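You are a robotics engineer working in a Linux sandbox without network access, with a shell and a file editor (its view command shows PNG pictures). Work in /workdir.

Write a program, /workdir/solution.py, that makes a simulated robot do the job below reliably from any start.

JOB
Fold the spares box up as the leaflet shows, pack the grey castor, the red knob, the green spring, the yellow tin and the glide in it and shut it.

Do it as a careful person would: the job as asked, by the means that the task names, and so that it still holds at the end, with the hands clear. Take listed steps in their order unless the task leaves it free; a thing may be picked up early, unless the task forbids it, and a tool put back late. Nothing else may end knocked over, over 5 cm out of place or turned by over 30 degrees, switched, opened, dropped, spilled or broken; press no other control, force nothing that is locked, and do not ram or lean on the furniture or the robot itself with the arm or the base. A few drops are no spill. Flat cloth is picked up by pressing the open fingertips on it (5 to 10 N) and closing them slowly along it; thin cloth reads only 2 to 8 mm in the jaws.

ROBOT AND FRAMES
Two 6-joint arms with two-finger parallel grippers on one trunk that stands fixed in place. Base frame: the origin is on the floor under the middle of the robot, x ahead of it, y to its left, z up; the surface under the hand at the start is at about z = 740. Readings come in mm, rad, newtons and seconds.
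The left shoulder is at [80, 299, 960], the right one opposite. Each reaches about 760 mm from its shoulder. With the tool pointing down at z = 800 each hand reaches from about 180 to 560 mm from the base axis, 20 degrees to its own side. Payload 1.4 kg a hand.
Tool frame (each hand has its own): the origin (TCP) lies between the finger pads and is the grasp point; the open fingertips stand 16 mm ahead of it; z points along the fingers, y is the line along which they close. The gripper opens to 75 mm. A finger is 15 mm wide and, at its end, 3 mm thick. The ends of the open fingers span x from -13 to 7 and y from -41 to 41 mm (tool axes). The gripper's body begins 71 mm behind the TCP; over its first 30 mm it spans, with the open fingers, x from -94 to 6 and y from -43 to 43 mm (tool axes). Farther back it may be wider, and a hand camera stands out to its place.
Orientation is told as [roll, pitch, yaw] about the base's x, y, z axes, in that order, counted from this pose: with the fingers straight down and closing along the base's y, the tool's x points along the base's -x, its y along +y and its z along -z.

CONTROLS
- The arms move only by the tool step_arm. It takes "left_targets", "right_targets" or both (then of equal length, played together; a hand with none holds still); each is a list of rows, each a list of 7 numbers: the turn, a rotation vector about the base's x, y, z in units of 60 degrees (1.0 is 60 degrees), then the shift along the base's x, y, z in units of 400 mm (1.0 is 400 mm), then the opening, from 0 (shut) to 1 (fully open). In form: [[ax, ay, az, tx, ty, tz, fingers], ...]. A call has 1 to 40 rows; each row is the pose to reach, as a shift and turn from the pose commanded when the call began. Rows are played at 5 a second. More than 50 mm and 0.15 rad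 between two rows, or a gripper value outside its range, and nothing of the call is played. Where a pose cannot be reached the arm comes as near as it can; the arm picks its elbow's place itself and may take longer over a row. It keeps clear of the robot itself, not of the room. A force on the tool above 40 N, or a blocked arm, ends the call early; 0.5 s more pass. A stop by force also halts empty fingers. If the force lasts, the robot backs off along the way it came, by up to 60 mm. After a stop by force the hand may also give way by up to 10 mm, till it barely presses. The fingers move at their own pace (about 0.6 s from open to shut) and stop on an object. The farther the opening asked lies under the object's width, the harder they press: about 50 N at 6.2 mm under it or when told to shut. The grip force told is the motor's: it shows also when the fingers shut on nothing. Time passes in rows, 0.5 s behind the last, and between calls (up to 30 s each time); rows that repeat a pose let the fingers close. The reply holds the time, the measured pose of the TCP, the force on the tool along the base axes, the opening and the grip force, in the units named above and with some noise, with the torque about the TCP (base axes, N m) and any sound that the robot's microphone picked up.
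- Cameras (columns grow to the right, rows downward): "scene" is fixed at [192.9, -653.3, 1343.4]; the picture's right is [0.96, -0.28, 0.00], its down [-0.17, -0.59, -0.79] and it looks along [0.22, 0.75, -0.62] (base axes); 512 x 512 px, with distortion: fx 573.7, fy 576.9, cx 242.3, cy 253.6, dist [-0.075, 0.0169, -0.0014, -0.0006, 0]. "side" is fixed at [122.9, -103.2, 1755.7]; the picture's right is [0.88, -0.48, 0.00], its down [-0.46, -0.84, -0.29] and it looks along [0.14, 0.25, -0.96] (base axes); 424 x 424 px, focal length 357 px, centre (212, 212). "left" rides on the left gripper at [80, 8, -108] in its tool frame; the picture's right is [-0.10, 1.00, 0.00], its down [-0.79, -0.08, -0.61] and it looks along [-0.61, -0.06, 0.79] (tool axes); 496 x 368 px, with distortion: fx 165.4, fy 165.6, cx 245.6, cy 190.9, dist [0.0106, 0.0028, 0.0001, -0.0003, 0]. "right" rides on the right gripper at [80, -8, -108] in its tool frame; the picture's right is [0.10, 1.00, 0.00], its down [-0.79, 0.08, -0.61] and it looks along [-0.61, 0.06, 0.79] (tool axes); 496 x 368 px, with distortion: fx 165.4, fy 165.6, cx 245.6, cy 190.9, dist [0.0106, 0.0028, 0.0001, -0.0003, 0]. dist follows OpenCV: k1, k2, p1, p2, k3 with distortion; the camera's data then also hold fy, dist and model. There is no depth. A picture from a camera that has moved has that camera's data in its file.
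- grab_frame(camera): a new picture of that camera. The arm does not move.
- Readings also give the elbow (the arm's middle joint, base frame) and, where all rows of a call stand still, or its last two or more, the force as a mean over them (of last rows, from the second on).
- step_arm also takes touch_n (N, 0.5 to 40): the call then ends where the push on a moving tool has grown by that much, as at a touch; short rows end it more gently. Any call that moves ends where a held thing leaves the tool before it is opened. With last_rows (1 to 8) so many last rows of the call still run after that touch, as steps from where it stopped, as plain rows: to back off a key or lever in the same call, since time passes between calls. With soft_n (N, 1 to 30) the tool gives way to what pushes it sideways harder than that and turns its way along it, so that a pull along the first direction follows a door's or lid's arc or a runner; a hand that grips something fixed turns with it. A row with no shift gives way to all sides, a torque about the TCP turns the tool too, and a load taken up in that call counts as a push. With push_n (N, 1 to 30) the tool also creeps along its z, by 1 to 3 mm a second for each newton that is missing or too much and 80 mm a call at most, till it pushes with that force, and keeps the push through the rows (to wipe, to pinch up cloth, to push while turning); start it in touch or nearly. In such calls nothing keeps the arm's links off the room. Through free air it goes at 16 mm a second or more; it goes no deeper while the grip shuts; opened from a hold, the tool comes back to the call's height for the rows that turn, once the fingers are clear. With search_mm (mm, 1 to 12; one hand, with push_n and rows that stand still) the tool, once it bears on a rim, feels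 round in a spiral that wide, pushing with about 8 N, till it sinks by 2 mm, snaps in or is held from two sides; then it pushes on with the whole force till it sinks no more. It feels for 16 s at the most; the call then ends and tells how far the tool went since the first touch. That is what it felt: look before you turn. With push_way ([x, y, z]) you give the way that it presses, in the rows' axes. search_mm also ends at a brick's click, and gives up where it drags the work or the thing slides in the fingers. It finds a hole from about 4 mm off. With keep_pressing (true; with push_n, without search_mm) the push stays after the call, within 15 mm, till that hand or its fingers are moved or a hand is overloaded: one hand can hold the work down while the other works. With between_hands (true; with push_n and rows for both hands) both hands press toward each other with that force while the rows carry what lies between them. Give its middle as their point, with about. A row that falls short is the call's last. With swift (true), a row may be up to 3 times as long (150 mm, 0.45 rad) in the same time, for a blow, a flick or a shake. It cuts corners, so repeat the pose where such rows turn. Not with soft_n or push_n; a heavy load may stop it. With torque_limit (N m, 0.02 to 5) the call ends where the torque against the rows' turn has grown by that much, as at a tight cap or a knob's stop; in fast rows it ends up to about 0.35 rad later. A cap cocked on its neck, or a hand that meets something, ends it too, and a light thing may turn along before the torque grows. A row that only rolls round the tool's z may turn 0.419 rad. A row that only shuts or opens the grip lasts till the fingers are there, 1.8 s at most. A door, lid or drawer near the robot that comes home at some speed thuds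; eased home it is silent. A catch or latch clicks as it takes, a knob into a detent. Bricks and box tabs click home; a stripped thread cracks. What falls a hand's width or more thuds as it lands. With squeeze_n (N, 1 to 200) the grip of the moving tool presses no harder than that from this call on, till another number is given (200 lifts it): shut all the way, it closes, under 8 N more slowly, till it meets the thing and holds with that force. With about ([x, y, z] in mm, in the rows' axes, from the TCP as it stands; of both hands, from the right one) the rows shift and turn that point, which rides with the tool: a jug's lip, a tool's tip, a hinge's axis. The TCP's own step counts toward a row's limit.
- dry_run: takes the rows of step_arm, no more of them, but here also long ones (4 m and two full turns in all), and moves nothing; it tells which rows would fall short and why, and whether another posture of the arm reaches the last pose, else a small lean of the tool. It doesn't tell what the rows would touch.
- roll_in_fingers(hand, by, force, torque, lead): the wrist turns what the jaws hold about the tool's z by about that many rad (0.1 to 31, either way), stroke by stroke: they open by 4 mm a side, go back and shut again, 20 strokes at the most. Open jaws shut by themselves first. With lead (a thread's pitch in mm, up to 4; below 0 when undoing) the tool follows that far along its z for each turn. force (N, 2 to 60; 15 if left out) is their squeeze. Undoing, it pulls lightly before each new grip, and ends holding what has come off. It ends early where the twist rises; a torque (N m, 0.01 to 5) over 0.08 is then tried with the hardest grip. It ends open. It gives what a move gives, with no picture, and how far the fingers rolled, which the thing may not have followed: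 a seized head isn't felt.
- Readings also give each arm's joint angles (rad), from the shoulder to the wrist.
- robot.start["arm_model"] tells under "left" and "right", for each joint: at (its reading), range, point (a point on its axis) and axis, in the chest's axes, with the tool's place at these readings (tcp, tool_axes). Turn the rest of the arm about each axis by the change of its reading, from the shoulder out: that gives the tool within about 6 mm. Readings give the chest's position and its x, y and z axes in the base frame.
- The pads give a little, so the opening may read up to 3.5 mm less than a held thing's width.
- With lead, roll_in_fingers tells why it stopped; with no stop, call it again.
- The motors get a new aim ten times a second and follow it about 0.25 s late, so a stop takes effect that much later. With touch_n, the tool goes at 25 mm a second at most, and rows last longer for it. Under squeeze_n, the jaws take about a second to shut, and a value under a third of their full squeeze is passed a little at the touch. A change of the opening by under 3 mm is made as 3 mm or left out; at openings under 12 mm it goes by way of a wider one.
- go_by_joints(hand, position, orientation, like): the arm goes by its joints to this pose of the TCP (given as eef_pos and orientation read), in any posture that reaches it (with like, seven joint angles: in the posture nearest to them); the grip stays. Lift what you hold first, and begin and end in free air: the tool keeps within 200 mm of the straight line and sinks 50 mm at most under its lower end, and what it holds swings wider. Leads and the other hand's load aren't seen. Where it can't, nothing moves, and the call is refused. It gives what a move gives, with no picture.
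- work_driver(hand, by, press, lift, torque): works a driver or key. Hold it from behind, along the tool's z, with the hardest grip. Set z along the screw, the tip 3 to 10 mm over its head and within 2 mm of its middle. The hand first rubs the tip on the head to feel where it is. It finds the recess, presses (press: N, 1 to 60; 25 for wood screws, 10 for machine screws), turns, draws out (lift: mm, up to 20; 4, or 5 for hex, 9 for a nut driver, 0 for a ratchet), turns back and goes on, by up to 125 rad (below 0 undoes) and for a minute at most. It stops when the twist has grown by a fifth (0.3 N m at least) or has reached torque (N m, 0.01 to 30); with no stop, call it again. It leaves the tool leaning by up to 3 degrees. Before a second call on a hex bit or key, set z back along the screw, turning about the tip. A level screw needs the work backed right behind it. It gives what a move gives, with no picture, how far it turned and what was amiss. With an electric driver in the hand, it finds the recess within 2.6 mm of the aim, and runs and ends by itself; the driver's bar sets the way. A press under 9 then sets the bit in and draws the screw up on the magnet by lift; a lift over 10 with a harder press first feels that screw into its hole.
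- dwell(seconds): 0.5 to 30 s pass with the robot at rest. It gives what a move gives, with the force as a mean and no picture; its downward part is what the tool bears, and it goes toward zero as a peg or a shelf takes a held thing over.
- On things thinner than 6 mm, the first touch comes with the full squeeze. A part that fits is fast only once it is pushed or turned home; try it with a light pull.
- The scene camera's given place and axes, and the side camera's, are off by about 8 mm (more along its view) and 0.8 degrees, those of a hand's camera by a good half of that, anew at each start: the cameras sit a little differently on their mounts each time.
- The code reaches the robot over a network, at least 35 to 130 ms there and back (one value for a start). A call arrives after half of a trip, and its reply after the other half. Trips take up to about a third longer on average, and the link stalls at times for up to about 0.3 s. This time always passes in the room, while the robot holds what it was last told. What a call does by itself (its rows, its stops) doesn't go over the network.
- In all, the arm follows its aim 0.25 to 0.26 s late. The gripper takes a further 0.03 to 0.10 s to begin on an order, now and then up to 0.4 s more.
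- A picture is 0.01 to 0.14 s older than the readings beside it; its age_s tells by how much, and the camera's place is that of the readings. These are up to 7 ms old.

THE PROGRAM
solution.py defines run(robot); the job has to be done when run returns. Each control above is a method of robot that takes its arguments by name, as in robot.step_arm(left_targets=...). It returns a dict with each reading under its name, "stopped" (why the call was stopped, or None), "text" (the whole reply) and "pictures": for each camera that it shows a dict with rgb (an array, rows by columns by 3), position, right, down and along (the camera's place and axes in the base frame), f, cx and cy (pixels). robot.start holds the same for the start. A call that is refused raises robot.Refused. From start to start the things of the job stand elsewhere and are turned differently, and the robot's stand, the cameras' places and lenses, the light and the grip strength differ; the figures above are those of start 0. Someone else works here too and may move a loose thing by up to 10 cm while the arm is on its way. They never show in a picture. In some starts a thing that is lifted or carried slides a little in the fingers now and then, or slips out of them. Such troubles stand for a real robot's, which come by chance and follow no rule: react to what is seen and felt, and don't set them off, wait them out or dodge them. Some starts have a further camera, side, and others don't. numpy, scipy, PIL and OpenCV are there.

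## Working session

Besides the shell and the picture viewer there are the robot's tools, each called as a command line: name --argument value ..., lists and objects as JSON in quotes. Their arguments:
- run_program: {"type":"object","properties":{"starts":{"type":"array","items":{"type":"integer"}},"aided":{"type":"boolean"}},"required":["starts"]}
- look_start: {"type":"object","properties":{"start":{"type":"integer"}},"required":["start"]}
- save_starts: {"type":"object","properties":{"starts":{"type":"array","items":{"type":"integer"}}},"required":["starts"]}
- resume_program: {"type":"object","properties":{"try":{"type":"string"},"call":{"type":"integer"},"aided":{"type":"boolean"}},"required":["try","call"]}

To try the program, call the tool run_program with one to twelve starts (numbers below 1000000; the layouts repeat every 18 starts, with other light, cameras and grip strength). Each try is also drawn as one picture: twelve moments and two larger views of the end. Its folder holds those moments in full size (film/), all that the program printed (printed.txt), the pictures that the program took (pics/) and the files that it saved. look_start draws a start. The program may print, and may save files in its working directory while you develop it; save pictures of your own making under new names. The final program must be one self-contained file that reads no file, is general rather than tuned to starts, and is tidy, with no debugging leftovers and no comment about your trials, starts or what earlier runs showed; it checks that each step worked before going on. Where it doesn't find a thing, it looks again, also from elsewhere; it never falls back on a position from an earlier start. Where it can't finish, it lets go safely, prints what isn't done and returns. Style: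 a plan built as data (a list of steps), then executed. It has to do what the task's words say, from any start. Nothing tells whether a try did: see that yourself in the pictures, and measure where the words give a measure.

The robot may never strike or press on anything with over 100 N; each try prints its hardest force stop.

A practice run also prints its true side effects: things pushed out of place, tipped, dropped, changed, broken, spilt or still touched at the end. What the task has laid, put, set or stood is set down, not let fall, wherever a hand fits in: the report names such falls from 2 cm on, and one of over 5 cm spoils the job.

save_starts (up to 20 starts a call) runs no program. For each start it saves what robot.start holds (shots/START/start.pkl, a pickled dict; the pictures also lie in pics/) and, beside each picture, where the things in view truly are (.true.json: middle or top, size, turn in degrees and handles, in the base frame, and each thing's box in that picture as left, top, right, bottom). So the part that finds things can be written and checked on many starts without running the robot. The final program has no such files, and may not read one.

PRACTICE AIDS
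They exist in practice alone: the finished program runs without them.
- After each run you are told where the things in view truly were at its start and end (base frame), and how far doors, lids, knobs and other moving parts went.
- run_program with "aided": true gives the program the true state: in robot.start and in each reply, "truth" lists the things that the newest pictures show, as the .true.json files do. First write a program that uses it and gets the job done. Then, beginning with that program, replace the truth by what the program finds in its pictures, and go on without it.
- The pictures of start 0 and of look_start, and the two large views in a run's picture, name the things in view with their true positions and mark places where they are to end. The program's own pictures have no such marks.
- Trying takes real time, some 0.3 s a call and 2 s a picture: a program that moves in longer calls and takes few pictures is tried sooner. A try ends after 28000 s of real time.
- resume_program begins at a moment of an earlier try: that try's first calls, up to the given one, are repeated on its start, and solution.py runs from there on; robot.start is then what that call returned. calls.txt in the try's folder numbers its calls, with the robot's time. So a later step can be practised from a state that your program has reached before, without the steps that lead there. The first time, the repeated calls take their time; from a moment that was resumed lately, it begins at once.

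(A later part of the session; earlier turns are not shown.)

```bash
cd /workdir; cat src/f_fold.py
```

```text
from e_move import *
# ---------------------------------------------------------------- folding

FLAT = panel_frames({})
AT_FRONT = (*FRONT, 'left tab', 'right tab', 'left front ear', 'right front ear', 'base')
OVERLAP = 12  # by which the fingertips reach past the edge of a panel that they push


def free_edge(name):
    """The middle and half the length of a panel's free edge, along its crease."""
    corners = apply(inverse(crease_frame(name)), vec(*PANELS[name].corners.T, 0))
    ends = corners[corners[:, 0] > PANELS[name].width - 0.5, 1]
    return ends.mean(), np.ptp(ends) / 2


def outward(angle):
    """Direction of a panel that is folded by this angle, and the normal of its outer face."""
    c, s = np.cos(rad(angle)), np.sin(rad(angle))
    return vec(c, 0, s), vec(s, 0, -c)


def overhang(R):
    """By how many degrees the fingers lean over an edge that they push towards -x."""
    return np.degrees(np.arctan((stands_out(R, [-1, 0, 0], 25) - stands_out(R, [-1, 0, 0], 5)) / 21))


class Folder(Mover):
    """The strokes that fold the card."""

    def hinge(self, name):
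        return self.belief.box() @ FLAT[name] @ crease_frame(name)

    def cracking(self, name):
        """One open finger pins the card beside a crease; the other grips the flap's edge and tips it up."""
        width, (middle, half) = PANELS[name].width, free_edge(name)
        span, lying = OPEN - 5, self.lying()

        def moves(arm, options):
            along, flip, lean, most = options.T
            F = self.hinge(name)

            def move(tilt, opening, height=0, down=0, inward=0, lift=0, **more):
                at = vec(np.where(lean * flip < 0, 5, -7) * (lean != 0), -flip * opening / 2, TIP[2])
                R = spin(1, -rad(tilt)) @ spin(0, rad(lean)) @ hand(-90 * flip)
                return Move(F @ place(R, vec(width - span, along, HALF + height), at), opening,
                            times(F[:3, :3], vec(-inward, 0, -down)), F[:3, 1] * -lift * opening, at,
                            touches=lying, **more)

            press = arm.firmest(move(0, OPEN).pose, move(0, OPEN).at)
            cost = abs(along - middle) / 100 + abs(lean) / 20 + (19 - press) / 3 + (47 - most) / 25
            tips = [move(most * u, span, 0, press - k, 4 + 4 * k, 4 * k, grip=22)
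                    for u, k in zip(np.linspace(0.06, 1, 10), np.minimum(1, np.arange(1, 11) / 4))]
            return [move(-3, OPEN, 50, cost=cost), move(-3, OPEN, 14, step=12), move(-3, OPEN, 0, step=3), move(-3, OPEN, 0, 8, lift=-3),
                    move(-3, OPEN, 0, press, lift=-3), move(-3, span, 0, press, 4, -3, grip=22, pause=5), *tips,
                    move(most, OPEN, 0, press - 4), move(0, OPEN), move(0, OPEN, 60)]

        if name == 'inner':
            return Stroke(grid(range(-24, 25, 12), (-1, 1), range(-24, 25, 8), [47]), moves)
        return Stroke(grid(middle + np.linspace(-1, 1, 5) * (half - 12), (-1, 1), range(-24, 25, 8), (27, 37, 47)), moves)

    def crack(self, name):
        arm, moves, _ = self.begin(self.cracking(name))
        for retry in range(3):
            outwards = rigid(p=2.5 * retry * self.hinge(name)[:3, 0])
            *land, press, grip = [replace(m, pose=outwards @ m.pose, torque=m.torque * (1 + 2 * retry)) for m in moves[1:6]]
            self.follow(arm, land)
            self.play()
            self.note('touch', arm)
            self.follow(arm, [press, grip])
            self.play(squeeze_n=12)
            self.note('gripped', arm)
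            if arm.width > 53 or retry == 2:
                break
            self.follow(arm, [replace(press, pause=2), land[1]])
        self.follow(arm, moves[6:-1])
        self.play()
        self.follow(arm, moves[-1:])
        self.play(squeeze_n=UNLIMITED)
        self.end(None)

    def pushing(self, root, name, folds, R, along, yields, overlap, share=0.85):
        """The shut fingers bear on a panel's edge or outer face while the crease `yields` gives way."""
        F, frames = self.hinge(root), panel_frames(self.belief.folds() | folds)
        to_root = inverse(frames[PANELS[root].parent] @ crease_frame(root))
        panel, crease = (to_root @ frames[n] @ crease_frame(n) for n in (name, yields))
        angle = (np.degrees(np.arctan2(panel[2, 0], panel[0, 0])) + 90) % 360 - 90
        edge = apply(panel, [PANELS[name].width, 0, -HALF])
        way, normal = outward(np.maximum(angle, 90 + np.degrees(np.arcsin(R[..., 0, 2]))))
        tip = edge - (min(overlap, edge[2] + 1) if angle < 90 else overlap) * way + stands_out(R, -normal)[..., None] * normal + vec(0, along, 0)
        lever = edge - overlap * outward(angle)[0] * (angle > 85) - crease[:3, 3]
        slope = (np.degrees(np.arctan2(lever[2], lever[0])) + 90) % 360 - 90
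        radial, across = outward(slope)
        need = share * crease_moment(yields, folds[yields] + 3, self.belief.folds()[yields]) / np.linalg.norm(lever)
        slant = np.clip(90 + overhang(R) - slope - 22, 0, 62)
        force = -need * (across + np.tan(rad(slant))[..., None] * radial)
        return Move(F @ place(R, tip), 0, times(F[:3, :3], force), folds=folds, touches=(name,), step=12)

    def folding_over(self, name, angle):
        """A raised flap is pushed over until it nearly lies on its neighbour, so that it springs back upright."""
        middle, half = free_edge(name)

        def moves(arm, options):
            along, R = options.T[0], hand(*options.T[1:])
            rest, away = max(self.belief.folds()[name], 6), self.hinge(name)[:3, 0]
            path = [self.pushing(name, name, {name: a}, R, along, name, OVERLAP) for a in np.linspace(rest, angle, 9)]
            cost = abs(along - middle) / 150 + (np.maximum(overhang(R) + 12, 0) / 16) ** 2 + np.hypot(*options.T[2:]) / 80
            return [clear(path[0], 9 * away + 65 * UP, cost=cost), clear(path[0], 9 * away + 8 * UP, step=20),
                    clear(path[0], 9 * away, step=4), *path]

        options = grid(middle + np.linspace(-1, 1, 5) * (half - 12), range(-90, 91, 30), (-24, -12, 0, 12), (-20, 0, 20))
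        return Stroke(options[overhang(hand(*options.T[1:])) < 24], moves)

    def drive(self, arm, holder, path, angles, lead=15):
        """Push along a path of moves no faster than the card follows; returns the angle that was reached."""
        tips, forces = np.array([apply(move.pose, move.at) for move in path]), np.array([move.force for move in path])
        sizes = np.linalg.norm(forces, axis=1)
        reached, goal, share, stuck, pull = angles[0], 0, 1.0, 0, np.zeros(3)
        self.follow(arm, [replace(path[0], force=forces[0] / 2, step=3, pause=1)], holder)
        for tried in range(int(np.ptp(angles) / 8) + 6):
            self.play()
            here = apply(arm.pose(), arm.at)
            now = np.argmin(np.linalg.norm(tips - here, axis=1) + 99 * (abs(angles - reached) > 60))
            gained, reached, stray = angles[now] - reached, angles[now], here - tips[now]
            self.note(f'   {reached:.0f} s{share:.1f} {np.round(apply(inverse(self.belief.box()), tips[now]))}', arm)
            stuck = (stuck + 1) * (gained < 2 and tried > 0)
            if reached > angles[-1] - 2 or stuck > 3:
                break
            if tried:
                share = np.clip(share + np.interp(gained / lead, [0.1, 0.6, 1, 1.5], [0.3, 0, 0, -0.3]), 0.4, 2.2)
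            if 60 < reached < 100 and gained > lead / 2:
                share = min(share, 0.8)
            if reached > 80:
                pull = capped(pull - 0.5 * arm.force_for(stray), 3.5)
            else:
                pull = min(share - 1, 1) * 2.5 * UP * (share > 1)
            goal, soon = max(goal, np.argmin(abs(angles - reached - lead))), min(now + 4, len(path) - 1)
            ahead = tips[goal] + stray * np.interp(reached, [65, 90], [0.8, 0]) - here
            force, soft = share * sizes[goal] / sizes[soon] * forces[soon] + pull, arm.softness(arm.plan, arm.at)
            scale = min(1, 26 / np.linalg.norm(force + np.linalg.solve(soft, ahead)), 90 / np.linalg.norm(ahead + soft @ force))
            pose = place(path[goal].pose[:3, :3], here + scale * ahead, arm.at)
            self.follow(arm, [replace(path[goal], pose=pose, force=scale * force, step=8)], holder)
        self.play()
        self.note('*driven', arm)
        return reached

    def holding_for(self, name):
        """Where to hold the card while this flap is folded over."""
        def beside(work):
            return apply(crease_frame(name), [-90, work[0], 0])[:2]

        if name.endswith('side'):
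            return self.holding(np.array([-55, -25, 5]) * PANELS[name].way[0], (-62, -30, 0, 30, 62), beside)
        if name == 'flap':
            return self.holding((-60, -30, 0, 30, 60), (160, 175, 190), beside)
        return self.holding(np.array([-60, -30, 0]) * PANELS[name].way[0], (142, 170, 200, 230, 260), beside)

    def fold_over(self, name, angle):
        arm, moves, holder = self.begin(self.folding_over(name, angle), self.holding_for(name))
        local, away = inverse(self.hinge(name)) @ moves[0].pose, self.hinge(name)[:3, 0]
        rest = max(self.belief.folds()[name], 6)

        def at(a, overlap=OVERLAP, share=1.0):
            return self.pushing(name, name, {name: a}, local[:3, :3], apply(local, TIP)[1], name, overlap, share)

        self.follow(arm, moves[:3], holder)
        if rest < 30:
            low = max(rest - 6, 6)
            angles, overlap = np.arange(low, 70, 1.0), PANELS[name].width * np.sin(rad(low)) + 1
            self.follow(arm, [clear(at(low, overlap), 7 * away, step=4)], holder)
            reached = self.drive(arm, holder, [at(a, overlap) for a in angles], angles)
            rest = max(rest, rest_after(reached))
            self.follow(arm, [at((rest + reached) / 2, overlap, 0.3), clear(at(rest, overlap), 7 * away),
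                              clear(at(rest), 7 * away, step=4)], holder)
        angles = np.arange(rest, angle + 1, 1.0)
        reached = self.drive(arm, holder, [at(a) for a in angles], angles)
        back = np.linspace(reached, rest_after(reached) - 8, 4)[1:]
        self.follow(arm, [*[at(a, share=u) for a, u in zip(back, (0.4, 0.15, 0))], clear(at(back[-1]), 8 * away + 45 * UP)], holder)
        self.play()
        self.end(holder)
        self.belief.expect_folds({name: rest_after(reached + 2)}, 6)

    def turning_ear(self, name, angle):
        """The ear is pinched from above and rolled round its upright crease, nearly on to the side wall."""
        s, t = PANELS[PANELS[name].parent].way[0], PANELS[name].way[1]

        def moves(arm, options):
            depth, flip, tilt, lean = options.T
            box, rest, back = self.belief.box(), self.belief.folds()[name], rest_after(angle)

            def move(a, opening=3, height=0, load=0.0, **more):
                yaw = rad(90 * t + s * t * a)
                point = vec(96.6 * s + 41 * np.cos(yaw), 73.3 * t + 41 * np.sin(yaw), WALL - depth + height)
                force = load / 2 / 41 * s * t * vec(-np.sin(yaw), np.cos(yaw), 0)
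                return Move(box @ place(spin(2, yaw) @ hand(flip, tilt, lean), point), opening, box[:3, :3] @ force,
                            load / 2 * s * t * UP, folds={name: a}, touches=(name,), grip=3 * (opening == 3), **more)

            cost = (20 - depth) / 30 + abs(tilt) / 100 + abs(lean) / 20
            return [move(rest, 40, 50, cost=cost), move(rest, 36, step=12), move(rest, pause=4),
                    *[move(a, load=crease_moment(name, a, rest)) for a in np.linspace(rest, angle, 9)[1:]],
                    move(angle, load=crease_moment(name, angle, rest), pause=6),
                    move((angle + back) / 2, load=60), move(back), move(back, 22, pause=2), move(back, 22, 50)]

        return Stroke(grid((14, 20), (0, 180), (-24, -12, 0, 12), (-9, 0, 9)), moves)

    def holding_anywhere(self):
        return self.holding((-50, 0, 50), (-165, -105, -40, 0, 40, 105, 165), lambda work: (0, 0))

    def turn_ear(self, name, angle):
        arm, moves, holder = self.begin(self.turning_ear(name, angle), self.holding_anywhere())
        for part in (moves[:3], moves[3:-4]):
            self.follow(arm, part)
            self.play()
            self.note('ear', arm)
            if arm.width < 1.0:
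                raise Trouble(f'the {name} is not in the fingers')
        behind = np.degrees(rotvec(arm.plan[:3, :3] @ arm.pose()[:3, :3].T)[2]) * np.sign(moves[-5].torque[2])
        self.follow(arm, moves[-4:])
        self.play()
        self.end(holder, 7)
        self.belief.expect_folds({name: rest_after(angle - 2 - max(behind, 0))}, 3)

    def straddle(self, options, inner, opening, height, down=0, outside=3, **more):
        """One finger outside the standing front wall and the other on the inner wall, which is folded this far."""
        along, flip, lean = options.T
        R = spin(0, rad(lean)) @ hand(90 * flip)
        pose = self.hinge('front') @ place(R, vec(outside - opening / 2, along, height + stands_out(R, -UP, 4)))
        return Move(pose, opening, -down * UP, folds=dict(zip(FRONT, (90, 90, inner))), touches=AT_FRONT, **{'step': 12} | more)

    def rolling_front(self):
        """One finger raises the front and rolls the inner wall over; then both squeeze the double wall at its foot."""
        span = 52

        def moves(arm, options):
            along, flip, lean = options.T
            away, R = self.hinge('front')[:3, 0], spin(0, rad(lean)) @ hand(90 * flip)
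            front, top, inner = rest = [max(self.belief.folds()[name], 0) for name in FRONT]
            straddle, cost = functools.partial(self.straddle, options), abs(along) / 100 + abs(lean) / 25

            def lift(angles, yields='front', overlap=16, share=0.85):
                move = self.pushing('front', 'inner', dict(zip(FRONT, angles)), R, along, yields, overlap, share)
                return replace(move, pose=rigid(p=away * span / 2) @ move.pose, opening=span, touches=AT_FRONT,
                               at=vec(0, flip * span / 2, TIP[2]), step=16)

            squeeze = [straddle(70, 28, 8), straddle(80, 19, 10), straddle(90, 10, 14, grip=10, pause=4),
                       straddle(90, 26, 8, pause=2), straddle(90, 26, 85)]
            if self.rolled():
                return [straddle(90, 40, 100, outside=12, cost=cost), straddle(90, 40, 30, outside=12), *squeeze]
            first = lift(rest)
            path = [clear(first, 12 * away + 70 * UP, cost=cost), clear(first, 12 * away + 8 * UP, step=20),
                    clear(first, 12 * away, step=4), replace(first, step=4)]
            if front < 15:
                front, low = 22, lift((22, top, inner), overlap=8)
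                path += [*[lift((a, top + 7, inner + 6), overlap=8) for a in (8, 18, 30, 42, 54)],
                         lift((36, top + 3, inner + 3), overlap=8, share=0.3), clear(low, 5 * away),
                         clear(lift((22, top, inner)), 5 * away, step=4)]
            return [*path, *[lift((a, top + 7, inner + 6)) for a in np.linspace(front + 8, 90, 6)],
                    *[lift((90, a, max(15, inner)), 'top') for a in (30, 45, 60) if a > top + 7],
                    straddle(0, span, 62, 4, outside=10, pause=1), straddle(25, span, 38, 7, outside=10, pause=1),
                    straddle(35, 44, 27, 6), straddle(50, 39, 17, 7), straddle(60, 37, 5, 8, pause=1), *squeeze]

        return Stroke(grid((-20, 0, 20), (-1, 1), range(-24, 25, 8)), moves)

    def rolled(self):
        folds = self.belief.folds()
        return folds['front'] > 75 and folds['top'] + folds['inner'] > 150

    def holding_base(self):
        return self.holding((-50, -25, 0, 25, 50), (15, 35, 55), lambda work: (0, 0))

    def sink(self, arm, holder, above, move):
        """Go down to a pose against the spring of the card, in line; if stuck, try again from above and harder."""
        pull = np.zeros(3)
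        for harder in (0, 4, 8):
            pull = capped(pull + 0.6 * arm.force_for(arm.lag() * [1, 1, 0]) * [1, 1, 0], 6)
            self.follow(arm, [replace(above, force=above.force + pull), replace(move, force=move.force + pull - harder * UP)], holder)
            self.play()
            self.note('*sunk', arm)
            if arm.lag()[2] > -8:
                return
        raise Trouble('the fingers do not get down beside the front wall')

    def roll_front(self):
        rolled = self.rolled()
        arm, moves, holder = self.begin(self.rolling_front(), self.holding_base())
        self.follow(arm, moves[:2 if rolled else -9], holder)
        self.play()
        self.note('*over', arm)
        if not rolled:
            self.sink(arm, holder, *moves[-10:-8])
            self.follow(arm, moves[-8:-6], holder)
            self.play()
            self.sink(arm, holder, *moves[-7:-5])
        self.follow(arm, moves[-5:-2], holder)
        self.play()
        self.note('*rolled', arm)
        arm.go(shift(0, 0, -8) @ arm.plan, -11 * UP)
        for squeeze in (12, 7, 4, 2):  # eased off, the inner wall lets its tabs find their slots
            arm.wait(2)
            self.play(squeeze_n=squeeze)
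        self.note('*eased', arm)
        self.follow(arm, moves[-2:-1], holder)
        self.play()
        self.follow(arm, moves[-1:], holder)
        self.play(squeeze_n=UNLIMITED)
        self.end(holder)
        self.belief.expect_folds(dict.fromkeys(FRONT, 90), 2)

    def press_tabs(self, along):
        """Press on the double wall's top, so that the tabs at its foot go into their slots."""
        arm, moves, _ = self.begin(self.holding([along], [-71], None, on_wall=True))
        self.follow(arm, moves)
        arm.wait(3)
        self.play()
        self.note('*pressed', arm)
        arm.rise(40)
        self.play()
        self.end(None)
```

```bash
cd /workdir; cat src/g_lid.py src/h_job.py
```

```text
from f_fold import *


class Lidder(Folder):
    def lifting_lid(self):
        """A wing is pinched and led up, so that the lid no longer lies on the table."""
        def moves(arm, options):
            number, along, flip, lean, slip = options.T
            s, folds, box = 1 - 2 * number, self.belief.folds(), self.belief.box()

            def move(back, lid, opening=3, height=0, up=0, **more):
                bent = {'back': back, 'lid': lid}
                frames = panel_frames(folds | bent)
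                pose = box @ self.pinch(WINGS, (number, s * along, flip, s * (lean - slip * (back + lid))), 26 + height, bent)
                return Move(pose, opening, up * (box @ frames['lid'])[:3, 2], folds=bent, touches=WINGS,
                            grip=3 * (opening == 3), **more)

            rest = rest_after(52)
            return [move(0, 0, 34, 50, cost=abs(lean + 30) / 40 + slip), move(0, 0, 34, step=12), move(0, 0, pause=3),
                    move(14, 8, up=2), move(33, 11, up=2.5), move(52, 12, up=2.5, pause=8),
                    move(rest, 1), move(rest, 1, 30, pause=2), move(rest, 1, 30, 50)]

        return Stroke(grid((0, 1), (190, 205, 220), (-1, 1), (-40, -30, -20, -10), (0, 0.25, 0.5)), moves)

    def tray_hold(self):
        return self.holding((-50, -25, 0, 25, 50), (-30, -10, 15), lambda work: (0, 15), leans=(0, 28, 38))

    def lift_lid(self):
        arm, moves, holder = self.begin(self.lifting_lid(), self.tray_hold())
        self.follow(arm, moves[1:3], holder)
        self.play(squeeze_n=10)
        self.note('wing', arm)
        self.follow(arm, moves[3:6], holder)
        self.play()
        self.note('*lifted', arm)
        self.follow(arm, moves[6:-1], holder)
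        self.play()
        self.follow(arm, moves[-1:], holder)
        self.play(squeeze_n=UNLIMITED)
        self.end(holder)
        self.belief.expect_folds({'back': rest_after(52), 'lid': 1}, 5)

    def on_lid(self, R, along, back, lid, deepest=80, share=1.0):
        """The shut fingers bear on the lid from behind, the nearer its crease the farther it has come over."""
        overlap = np.interp(back + lid, [70, 115], [28, deepest])
        move = self.pushing('back', 'lid', {'back': back, 'lid': lid}, R, along, 'back' if back < 89 else 'lid', overlap, share)
        return replace(move, touches=('lid', 'flap'), step=20)

    def swinging_lid(self, last, deepest):
        """The lid is pushed until the back wall stands, and on until the lid's crease is at `last`."""
        folds = self.belief.folds()
        start, upright = np.array([folds['back'], folds['lid']]), np.array([90, min(last, 22 + folds['lid'])])
        path = [*np.linspace(start, upright, 7), *np.linspace(upright, (90, last), 3)[1:]]

        def moves(arm, options):
            along, R = options.T[0], hand(*options.T[1:])
            away, pushes = self.hinge('back')[:3, 0], [self.on_lid(R, along, *angles, deepest) for angles in path]
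            cost = abs(along) / 100 + abs(options.T[3]) / 80 + (overhang(R) + 25) ** 2 / 2000
            return [clear(pushes[0], 40 * away + 55 * UP, cost=cost), clear(pushes[0], 34 * away, step=15),
                    replace(pushes[0], step=5), *pushes[1:]]

        options = grid((-30, 0, 30), range(-90, 91, 30), (-42, -30, -18), (-20, 0, 20))
        return Stroke(options[overhang(hand(*options.T[1:])) < 5], moves)

    def raise_back(self):
        arm, moves, holder = self.begin(self.swinging_lid(22, 28), self.tray_hold())
        self.follow(arm, moves[1:], holder)
        arm.wait(8)
        self.play()
        self.note('*back up', arm)
        self.follow(arm, [replace(move, force=move.force * u) for move, u in zip(moves[-3:4:-1], (0.6, 0.3, 0, 0))], holder)
        arm.go(rigid(p=20 * self.hinge('back')[:3, 0] + 60 * UP) @ arm.plan)
        self.play()
        self.end(holder)
        self.belief.expect_folds({'back': 44, 'lid': 6}, 6)

    def tucking(self, lid):
        """The side of the shut fingers folds the flap until its edge hangs just inside the front wall."""
        folds = self.belief.folds() | {'back': 90, 'lid': lid}

        def moves(arm, options):
            along, R, box = options.T[0], hand(*options.T[1:]), self.belief.box()
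            forward = np.array([0, 1.0, 0])

            def move(flap):
                frame = panel_frames(folds | {'flap': flap})['flap'] @ crease_frame('flap')
                edge = apply(frame, [PANELS['flap'].width, 0, -HALF])
                tip = edge + vec(along, -stands_out(R, forward, 26), -24)
                need = 0.5 + crease_moment('flap', flap, folds['flap']) / (frame[2, 3] - edge[2])
                return Move(box @ place(R, tip), 0, need * box[:3, 1], folds=folds | {'flap': flap}, step=6,
                            touches=('flap', 'lid', 'top', 'inner', 'front'))

            path = [move(flap) for flap in np.linspace(min(folds['flap'], 60), 98, 5)]
            cost = abs(along) / 60 + ((overhang(spin(2, np.pi / 2) @ R) - 4) / 10) ** 2 + abs(options.T[2]) / 60
            return [clear(path[0], -28 * box[:3, 1], cost=cost, touches=()), *path]

        return Stroke(grid((-30, 0, 30), range(-135, 181, 45), (-15, 0, 15), (0, 9, 18, 27)), moves)

    def steer(self, paths):
        """Play the arms' moves one by one, each time pushing the harder the farther a hand has stayed behind."""
        extra = dict.fromkeys(paths, 0.0)
        for moves in zip(*paths.values()):
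            for arm, move in zip(paths, moves):
                size = np.linalg.norm(move.force)
                self.follow(arm, [replace(move, force=move.force / size * np.clip(size + extra[arm], -4, 19))])
            self.play()
            for arm, move in zip(paths, moves):
                way = move.force / np.linalg.norm(move.force)
                lag = way @ (apply(arm.plan, arm.at) - apply(arm.pose(), arm.at))
                extra[arm] += 0.8 * lag / max(way @ arm.softness(arm.plan, arm.at) @ way, 0.5)
                self.note('#' * (arm is list(paths)[0]) + f'steer {[round(v) for k, v in move.folds.items() if k in ("lid", "flap")]}', arm)

    def wall_hold(self):
        return self.holding((-40, 0, 40), (-71,), lambda work: (0, -71), on_wall=True, leans=(32, 42))

    def shut_lid(self):
        arm, moves, tucker = self.begin(self.swinging_lid(38, 80), self.wall_hold())
        local, box = inverse(self.hinge('back')) @ moves[0].pose, self.belief.box()

        def at(lid, share=0.6):
            return self.on_lid(local[:3, :3], apply(local, TIP)[1], 90, lid, share=share)

        self.follow(arm, moves[1:], tucker)
        self.play()
        ready, *tuck = self.tucking(57).moves(*self.chosen(self.tucking(57), arms=[tucker])[:2])
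        tucker.go(tucker.plan).go(rigid(p=-45 * box[:3, 1] + 25 * UP) @ tucker.plan).go(ready.pose)
        self.play()
        still, last = replace(ready, force=0.01 * box[:3, 1]), tuck[-1]
        self.steer({arm: [at(50), at(57), at(57), *[at(57, share) for share in np.linspace(0.6, 1, 6)], *[at(lid, 1.3) for lid in (63, 69, 75, 81, 86)]],
                    tucker: [still] * 3 + tuck + [last] + [replace(last, force=last.force * u) for u in (1, 1, 0.7, 0.3, 0.1)]})
        tucker.go(ready.pose)
        self.play()
        self.steer({arm: [at(90, 1.4), at(92, 1.6), at(92, 1.6)]})
        arm.rise(70)
        self.play()
        self.end(None)
        self.belief.expect_folds({'back': 88, 'lid': 93, 'flap': 85}, 3)
from g_lid import *
# ---------------------------------------------------------------- the job


def guesses(angles):
    return [dict(zip(angles, row)) for row in grid(*angles.values())]


class Job(Lidder):
    """The steps of the plan. Each does the next thing that its goal still needs and says whether the goal is met."""

    doubts = ()
    surveyed = False

    def angle(self, name):
        return self.belief.folds()[name]

    def short_of(self, names, least):
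        return sorted((name for name in names if self.angle(name) < least), key=lambda name: self.angle(name) < 7)

    def check(self):
        self.inspect(self.doubts)

    def find_things(self):
        self.survey()
        self.surveyed = True
        return True

    def stand_up(self, names, over, least):
        """Fold flaps so far over that they spring back to at least this angle."""
        def strokes(job, name):
            cost = job.choose(job.cracking(name))[0] if job.angle(name) < 7 else 0
            job.belief.expect_folds({name: max(job.angle(name), 14)}, 1)
            return cost if cost == np.inf else cost / 2 + job.choose(job.folding_over(name, over), job.holding_for(name))[0]

        if self.short_of(names, least):
            name = self.pick(self.short_of(names, least), strokes, 2.9)
            rest, ears = self.angle(name), [ear for ear in EARS if PANELS[ear].parent == name]
            angle = min(max(over, rest + 78), 172)
            self.doubts = [guesses({name: np.arange(0, 42 if rest < 7 else rest_after(angle) + 9, 5)}),
                           *[guesses({ear: range(-45, 1, 5)}) for ear in ears]]
            if rest < 7:
                self.crack(name)
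            else:
                self.fold_over(name, angle)
            self.check()
        return not self.short_of(names, least)

    def loosen_front(self):
        """Tip the front's free edge off the table while there is room for that."""
        self.make_room(lambda job: job.choose(job.cracking('inner'))[0], 1.5)
        self.doubts = [[{'top': a, 'inner': a * 0.6} for a in range(0, 20, 2)]]
        self.crack('inner')
        self.check()
        return self.angle('top') + self.angle('inner') / 2 > 4

    def ear_turn(self, name):
        """The cost of turning an ear in, in one go or two, and how far to turn it first."""
        rest, hold = self.angle(name), self.holding_anywhere()
        best = self.choose(self.turning_ear(name, 162), hold)[0] - 0.5, 162
        for first in (90, 130, 55) if best[0] > 2.4 and rest < 15 else ():
            cost = self.choose(self.turning_ear(name, first), hold)[0]
            if cost < best[0]:
                self.belief.x[Belief.FOLDS[CREASES.index(name)]] = rest_after(first)
                best = min(best, (max(cost, self.choose(self.turning_ear(name, 162), hold)[0]), first))
                self.belief.x[Belief.FOLDS[CREASES.index(name)]] = rest
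        return best

    def turn_ears_in(self):
        if self.short_of(EARS, 80):
            name = self.pick(self.short_of(EARS, 80), lambda job, name: job.ear_turn(name)[0], 2.9)
            self.doubts = [guesses({name: range(-45, 94, 8)})]
            self.turn_ear(name, self.ear_turn(name)[1])
        return not self.short_of(EARS, 80)

    def build_front(self):
        self.make_room(lambda job: job.choose(job.rolling_front(), job.holding_base())[0], 2.4)
        self.doubts = [[dict(zip(FRONT, (front, *bends))) for front in range(0, 60, 8)
                        for bends in ((8, 5), (22, 8), (36, 14), (46, 32), (68, 32))]]
        if not self.rolled():
            self.clicks = 0
        if not self.clicks:
            self.roll_front()
        for along in (0, -50, 50):
            self.press_tabs(along)
            if self.clicks:
                break
        self.check()
        return self.clicks > 0 and self.rolled()

    def lid_work(self):
        """The cost of the hardest stroke that is still to be made with the lid."""
        costs = []
        if self.angle('back') < 10:
            costs.append(self.choose(self.lifting_lid(), self.tray_hold())[0])
            self.belief.expect_folds({'back': 20}, 1)
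        if self.angle('back') < 35 and sum(costs) < np.inf:
            costs.append(self.choose(self.swinging_lid(22, 28), self.tray_hold())[0])
            self.belief.expect_folds({'back': 44, 'lid': 6}, 1)
        if sum(costs) < np.inf:
            costs.append(self.choose(self.swinging_lid(38, 80), self.wall_hold())[0])
        return max(costs)

    def stand_back(self):
        self.make_room(Job.lid_work, 3)
        self.doubts = [guesses({'back': range(0, 70, 5), 'lid': (0, 6, 12)})]
        if self.angle('back') < 10:
            self.lift_lid()
        elif self.angle('back') < 35:
            self.raise_back()
        self.check()
        return self.angle('back') > 35

    def put_in(self, name):
        self.doubts = ()
        if self.handled:
            self.find_again()
        if name not in self.packed:
            self.pack(name)
        return name in self.packed

    def close_up(self):
        self.make_room(Job.lid_work, 3.5)
        self.doubts = [guesses({'back': range(35, 91, 8), 'lid': range(0, 91, 10), 'flap': (35, 55)})]
        self.shut_lid()
        self.check()
        return self.angle('back') + self.angle('lid') > 168

    def let_go(self):
        """Set down what is carried, take the hands off the work and draw them back."""
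        for arm in self.arms:
            arm.rows = []
            if arm.load and arm.width > 4:
                self.travel(arm, shift(0, 0, 60) @ arm.load.pose).go(arm.load.pose, step=8).wait(2)
                self.play()
            arm.load, arm.bulk = None, 0.0
            arm.go(arm.pose()).wait(3, min(arm.width + 20, OPEN) if arm.width > 1 else 0)
        self.play(squeeze_n=UNLIMITED)
        for arm in 2 * sorted(self.arms, key=lambda arm: -arm.plan[2, 3]):
            try:
                self.back_off(arm)
            except Trouble as trouble:
                print(f'backing off: {trouble}')
        for arm in sorted(self.arms, key=lambda arm: arm.side * arm.plan[1, 3]):
            self.park(arm)

    def back_off(self, arm):
        """A short move, upwards if it can, that gains most room from the work and the other arm."""
        ways = grid((-30, 0, 30), (-30, 0, 30), (0, 20, 45))
        q = arm.joints(rigid(p=ways * np.linspace(0.25, 1, 4)[:, None, None]) @ arm.plan)
        room = np.array([self.clearances(arm, each, arm.width) for each in q])
        cost = np.exp(-np.clip(room, -4, 3)).sum((0, 2)) + np.linalg.norm(ways - 20 * UP, axis=1) / 200
        arm.go(rigid(p=ways[cost.argmin()]) @ arm.plan, step=10)
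        self.play()

    def recover(self):
        """After a trouble: hands off, and a fresh look at the box and the spares."""
        self.let_go()
        if self.surveyed:
            self.belief.loosen(6)
            self.check()
        if self.handled:
            self.find_again()

    def find_again(self):
        """Look for the spare that was last handled or missed."""
        lenses = self.views(self.FIRST_VIEWS)
        self.fit(lenses)
        self.seek([self.handled], lenses)
        if self.angle('front') > 80 and self.in_box(self.handled):
            self.packed.append(self.handled)
        self.handled = None


@dataclass
class Step:
    what: str
    action: callable
    arguments: tuple = ()
    tries: int = 5


PLAN = [Step('find the blank and the spares', Job.find_things),
        Step('fold the side walls up', Job.stand_up, (SIDES, 152, 84), 12),
        Step('lift the edge of the front', Job.loosen_front),
        Step('turn the four ears in', Job.turn_ears_in, tries=14),
        Step('raise the front and roll the inner wall in till its tabs click', Job.build_front, tries=7),
        Step('fold the wings up', Job.stand_up, (WINGS, 168, 87), 12),
        Step('fold the flap up', Job.stand_up, (('flap',), 108, 48), 7),
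        Step('raise the back wall', Job.stand_back, tries=7),
        *[Step(f'pack the {name}', Job.put_in, (name,), 7) for name in ('grey castor', 'red knob', 'green spring', 'yellow tin', 'glide')],
        Step('shut the lid', Job.close_up)]


def perform(job, step):
    """Work at a step until its goal is met; says whether it was."""
    for _ in range(step.tries):
        try:
            if step.action(job, *step.arguments):
                return True
        except Trouble as trouble:
            print(f'{step.what}: {trouble}')
            try:
                job.recover()
            except Trouble as again:
                print(f'looking again: {again}')
    return False


def run(robot):
    job = Job(robot)
    for number, step in enumerate(PLAN):
        if not perform(job, step):
            print('Not done: ' + '; '.join(step.what for step in PLAN[number:]))
            break
    try:
        job.let_go()
    except Trouble as trouble:
        print(f'drawing back: {trouble}')
```

```bash
cd /workdir; cat src/d_plan.py
```

```text
from c_sight import *
# ---------------------------------------------------------------- choosing and making moves

SHELF = np.array([[1, 0, 0, 172], [0, 1, 0, 425], [0, -1, 0, 425], [0, 0, 1, 853], [0, 0, -1, -795.0]])
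UNLIMITED = 200
SHORT_ROW = re.compile(r'(left|right) hand out of reach[^:]*: row (\d+)(?:.*?short by ([\d.]+) mm and ([\d.]+) rad)?')


@dataclass
class Move:
    """A waypoint of a stroke. Pose, push and point hold one entry for each option of the stroke."""
    pose: np.ndarray
    opening: float = 0.0
    force: np.ndarray = (0.0, 0.0, 0.0)
    torque: np.ndarray = (0.0, 0.0, 0.0)
    at: np.ndarray = (0.0, 0.0, 16.0)
    folds: dict = field(default_factory=dict)   # creases that the stroke has bent by then
    touches: tuple = ()                         # panels or spares that the pads may touch
    box: np.ndarray = None                      # where the stroke has dragged the box by then
    grip: float = 0.0                           # how far under `opening` the jaws are asked to go
    step: float = 30.0
    pause: int = 0
    cost: np.ndarray = 0.0                      # how little each option is liked

    def push(self):
        return np.concatenate(np.broadcast_arrays(self.force, self.torque), -1).astype(float)


@dataclass
class Stroke:
    """The ways to do one thing: rows of options, and an arm's moves for such rows."""
    options: np.ndarray
    moves: callable
    mismatch: callable = None  # of a hold: how badly each row suits the working hand's option


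def penalty(margin):
    return np.where(margin > 0, np.exp(-np.maximum(margin, 0)), np.inf)


def arm_gap(one, many):
    """Least distance of one arm's beads from each set of the other's."""
    one, many = (np.float32(points - [350, 0, 850]) for points in (one, many))
    square = (many * many).sum(-1)[..., None] + (one * one).sum(-1) - 2 * many @ one.T
    return (np.sqrt(np.maximum(square, 0)) - np.float32(RADII[:, None] + RADII)).min((1, 2))


class Hands:
    """Both arms, what is known of the table, and moves that keep clear of it."""

    def __init__(self, robot):
        self.robot, self.belief = robot, Belief()
        self.arms = [Arm(name, robot.start, self.belief.x[Belief.ARM[name]]) for name in ('left', 'right')]
        self.gains = {arm: white_balance(robot.start['pictures'][arm.name]) for arm in self.arms}
        self.spares, self.packed, self.obstacles, self.clicks = {}, [], [], 0
        self.sights = {arm: Lens(robot.start['pictures'][arm.name], 1, arm) for arm in self.arms}
        for arm, lens in self.sights.items():
            lens.pose = arm.plan @ MOUNT[arm.name]
            lens.hide(self.shapes(arm, arm.q, 0)[0], RADII, SHELF)

    def other(self, arm):
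        return self.arms[arm is self.arms[0]]

    def call(self, control, **arguments):
        return getattr(self.robot, control)(**arguments)

    def play(self, **options):
        """Play the queued rows of both arms together, and go on past harmless hitches."""
        hitches = 0
        while any(arm.rows for arm in self.arms):
            trouble, harm = self.play_some(options)
            hitches += harm
            if hitches >= 1:
                for arm in self.arms:
                    arm.restart()
                raise Trouble(f'a move was cut short: {trouble}')

    def play_some(self, options):
        """One call of step_arm; returns what cut it short, if anything did, and how bad that is, from 0 to 1."""
        busy = [arm for arm in self.arms if arm.rows]
        for arm in busy:
            arm.rows[:1] = [(T, arm.rows[0][1]) for T in rows_to(arm.aim, arm.rows[0][0])]
        count = max(len(arm.rows) for arm in busy)
        try:
            reply = self.call('step_arm', **{arm.name + '_targets': arm.wait(count - len(arm.rows)).targets() for arm in busy},
                              **options)
        except self.robot.Refused as refusal:
            return refusal, 1
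        self.clicks += reply['text'].count('click')
        stop, shorts = reply['stopped'] or '', SHORT_ROW.findall(reply['text'])
        last = min(count, 40, *map(int, re.findall(r'in row (\d+)', stop)), *[int(short[1]) for short in shorts])
        shorts = {name: (float(mm or 30), float(angle or 0.1)) for name, _, mm, angle in shorts}
        for arm in self.arms:
            arm.read(reply)
            if stop:
                arm.aim, arm.rows = arm.told, arm.wait(1).rows[last - 1 if arm in busy else 0:]
            elif arm in busy:
                arm.played(last, shorts.get(arm.name, (0, 0)))
        if stop:
            return stop, 0.25 if 'left the tool' in stop and not any(arm.load for arm in self.arms) else 1
        return 'out of reach', sum(0.05 + mm / 100 + angle for mm, angle in shorts.values())

    def level(self):
        """Let the arm with fewer queued rows wait for the other."""
        for arm in self.arms:
            arm.wait(max(len(self.other(arm).rows) - len(arm.rows), 0))

    def picture(self, arm):
        lens = Lens(self.call('grab_frame', camera=arm.name)['pictures'][arm.name], self.gains[arm], arm)
        arm.told = lens.pose @ inverse(MOUNT[arm.name])
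        lens.bent = arm.bent_joints()
        if arm.width > OPEN - 1:
            self.belief.see_fingertips(lens)
        lens.pose = self.belief.camera(lens, self.belief.x)
        bodies = [self.shapes(each, each.joints(each.pose()), each.width)[0] for each in self.arms]
        lens.hide(np.vstack(bodies), np.tile(RADII, 2), SHELF + [0, 0, 0, 10])
        return lens

    def adopt(self, lenses, share, belief, poses, least=0.45):
        """Take over a fit if it found enough of the card's outline; says whether it did."""
        if share >= least:
            self.belief = belief
            for lens, pose in zip(lenses, poses):
                lens.pose = pose
            for arm in self.arms:
                arm.calibration = belief.x[Belief.ARM[arm.name]]
        return share >= least

    def fit(self, lenses):
        return self.adopt(lenses, *self.belief.fitted(lenses))

    def look(self, arm):
        """Correct the belief by a picture; only an outline that is nowhere near it is a trouble."""
        lens = self.picture(arm)
        fit = self.belief.fitted([lens])
        if not self.adopt([lens], *fit) and fit[0] < 0.3:
            raise Trouble('the box is not where it was')

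    def shapes(self, arm, q, opening, push=np.zeros(6), at=TIP):
        """Beads of the arm as it stands, beads as its controller sees it, and the room left to its joints."""
        aim = arm.aim_joints(q, push, at)
        real = apply(arm.foot(arm.calibration), arm_beads(arm.side, q, opening))
        return real, arm_beads(arm.side, aim, opening), joint_room(aim)

    def margins(self, shapes, folds={}, touches=(), box=None, bulk=0.0):
        """Clearances, each in units of what is comfortable; `bulk` is how far a load stands out from the fingertips."""
        real, aimed, room = shapes
        tips, pads = np.zeros((2, len(RADII)), np.float32)
        tips[TIP_BEADS] = pads[PAD_BEADS] = 999
        radii = RADII + bulk * (tips > 0)
        card, things = np.full((2,) + real.shape[:-1], 999, np.float32)
        local = np.float32(apply(inverse(self.belief.box() if box is None else box), real))
        for name, frame in panel_frames(self.belief.folds() | folds).items():
            card = np.minimum(card, card_distance(local, name, frame) + pads * (name in touches))
        for name, spare in self.spares.items():
            if spare.pose is not None:
                things = np.minimum(things, spare.distance(real) + pads * (name in touches))
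        for planes in self.obstacles:
            things = np.minimum(things, (solid_distance(real, planes) - RADII - 6) / 2 + RADII)
        clearances = [(card - 1, 5), (things - 1, 5), (real[..., 2] - TABLE + tips * (bulk == 0), 3),
                      (np.minimum(solid_distance(real, SHELF), solid_distance(aimed, SHELF)) - 2, 5)]
        return np.stack([room / 0.06] + [(d - radii).min(-1) / unit for d, unit in clearances], -1)

    def rate(self, arm, moves):
        """The options of a stroke that can be made: their numbers, their costs and their beads at each move."""
        count = max(len(move.pose) for move in moves)
        joints = [np.broadcast_to(arm.joints(move.pose), (count, 6)) for move in moves]
        keep = np.flatnonzero(joint_room(np.array(joints)).min(0) > -0.05)
        cost, shapes = np.zeros((len(keep), 5)), []
        for move, q in zip(moves, joints):
            if not len(keep):
                break
            push, at = np.broadcast_to(move.push(), (count, 6)), np.broadcast_to(move.at, (count, 3))
            shape = self.shapes(arm, q[keep], move.opening, push[keep], at[keep])
            cost = np.maximum(cost, penalty(self.margins(shape, move.folds, move.touches, move.box)))
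            good = np.isfinite(cost).all(1)
            keep, cost, shapes = keep[good], cost[good], [s[:, good] for s in shapes + [np.array(shape[:2])]]
        return keep, cost.sum(1) + np.broadcast_to(sum(move.cost for move in moves), count)[keep], np.array(shapes)

    def present(self, arm):
        return self.shapes(arm, arm.q, arm.width, arm.push, arm.at)

    def choose(self, stroke, hold=None, arms=None):
        """The least cost of a stroke, its arm and option, and the other arm's option for holding meanwhile."""
        best, choice = np.inf, None
        for arm in arms or self.arms:
            moves = stroke.moves(arm, stroke.options)
            keep, cost, shapes = self.rate(arm, moves)
            if not len(keep):
                continue
            if hold is None:
                if arms and self.other(arm).push.any():
                    beside = self.present(self.other(arm))
                    cost += penalty((np.min([arm_gap(beside[k], shape[k]) for shape in shapes for k in (0, 1)], 0) - 5) / 8)
                if cost.min() < best:
                    best, choice = cost.min(), (arm, stroke.options[keep[cost.argmin()]], None)
                continue
            holding = hold.moves(self.other(arm), hold.options)
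            holding += [replace(holding[-1], folds=move.folds, cost=0) for move in moves if move.folds]
            held, held_cost, held_shapes = self.rate(self.other(arm), holding)
            for i in np.argsort(cost)[:200 * bool(len(held))]:
                total = cost[i] + held_cost + hold.mismatch(hold.options[held], stroke.options[keep[i]])
                crowding = np.zeros(len(held))
                for shape in shapes[::-1, :, i]:
                    for k in (0, 1):
                        j = np.flatnonzero(total + crowding < best)
                        crowding[j] = np.maximum(crowding[j], penalty((arm_gap(shape[k], held_shapes[-1, k, j]) - 5) / 8))
                j = np.argmin(total + crowding)
                if total[j] + crowding[j] < best:
                    best, choice = total[j] + crowding[j], (arm, stroke.options[keep[i]], hold.options[held[j]])
        return best, choice

    def clearances(self, arm, q, opening):
        """The margins of an arm in free air, and last its margin from the other arm."""
        other = self.other(arm)
        beside, shapes = self.present(other), self.shapes(arm, q, opening)
        apart = np.minimum(arm_gap(beside[0], shapes[0]), arm_gap(beside[1], shapes[1]))
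        return np.c_[self.margins(shapes, bulk=arm.bulk), (apart - (5 if other.push.any() else 25)) / 8]

    def route(self, arm, goal, opening):
        """The legs, in joint angles, of a free way to a pose, or None; the opening changes after the first leg."""
        margins = functools.partial(self.clearances, arm)

        def toll(q, room):
            height = chain(arm.side, q)[2][:, 2, 3] - TABLE
            return 0.1 + np.exp(-np.clip(room / 3, -2, None)).sum(1) + height / 500 * (arm.load is not None)

        start, end = arm.joints(np.array([arm.plan, goal]))
        first, last = margins(start[None], arm.width)[0], margins(end[None], opening)[0]
        allowed = np.minimum(0, np.minimum(first, np.r_[last[:-1], 0]) - 0.3)
        spread = grid((230, 330, 450), np.array([0, 130, 260, 400]) * arm.side, (830, 900, 970))
        vias = [[arm.home], *[place(T[:3, :3], spread) for T in (arm.plan, goal)],
                *[shift([0, 0, 0, -60], np.array([0, 0, 80, 0]) * arm.side, [45, 110, 30, 30]) @ T for T in (arm.plan, goal)]]
        vias = np.vstack([(start + end) / 2, arm.joints(np.vstack(vias))])
        nodes = np.vstack([start, end, vias[(margins(vias, opening) >= allowed).all(1)]])
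        rows = np.ceil(np.max(abs(nodes[:, None] - nodes) / [0.06, 0.07, 0.09, 0.11, 0.11, 0.13], -1) + 1e-6)
        tolls = toll(nodes, margins(nodes, opening))
        cost, legs = rows * np.minimum(tolls[:, None], tolls) + 0.2, {}
        cost[0, 1] = np.inf
        while True:
            before, way = dijkstra(cost, indices=0, return_predecessors=True)[1], [1]
            if before[1] < 0:
                return None
            while way[0]:
                way.insert(0, before[way[0]])
            if all(leg in legs for leg in zip(way, way[1:])):
                return [legs[leg] for leg in zip(way, way[1:])]
            for i, j in zip(way, way[1:]):
                if (i, j) not in legs:
                    legs[i, j] = q = np.linspace(nodes[i], nodes[j], int(rows[i, j]) + 1)[1:]
                    room = margins(q, opening if i else arm.width)
                    cost[i, j] = toll(q, room).sum() + 0.2 if (room >= allowed).all() else np.inf

    def travel(self, arm, goal, opening=None, ask=True):
        """Queue a move through free air; the other arm makes way if it has to."""
        opening, other = arm.opening if opening is None else opening, self.other(arm)
        legs = self.route(arm, goal, opening)
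        if legs is None and ask and not other.push.any():
            self.travel(other, other.home, ask=False)
            self.play()
            legs = self.route(arm, goal, opening)
        if legs is None:
            raise Trouble(f'no free way for the {arm.name} arm')
        arm.swing(legs[0])
        arm.opening = opening
        return arm.swing(np.vstack(legs[1:]))

    def park(self, arm):
        if gap(arm.plan, arm.home)[0] > 25:
            self.travel(arm, arm.home)
            self.play()

    def follow(self, arm, moves, holder=None):
        """Queue a stroke; the hand that holds the work leans against its sideways push."""
        for move in moves:
            arm.go(move.pose, move.push(), max(move.opening - move.grip, 0), np.array(move.at), move.step)
            arm.wait(move.pause)
            if holder:
                holder.wait(max(0, len(arm.rows) - len(holder.rows) - 1))
                holder.go(holder.plan, np.r_[-0.45 * move.push()[:2], holder.push[2]])
```

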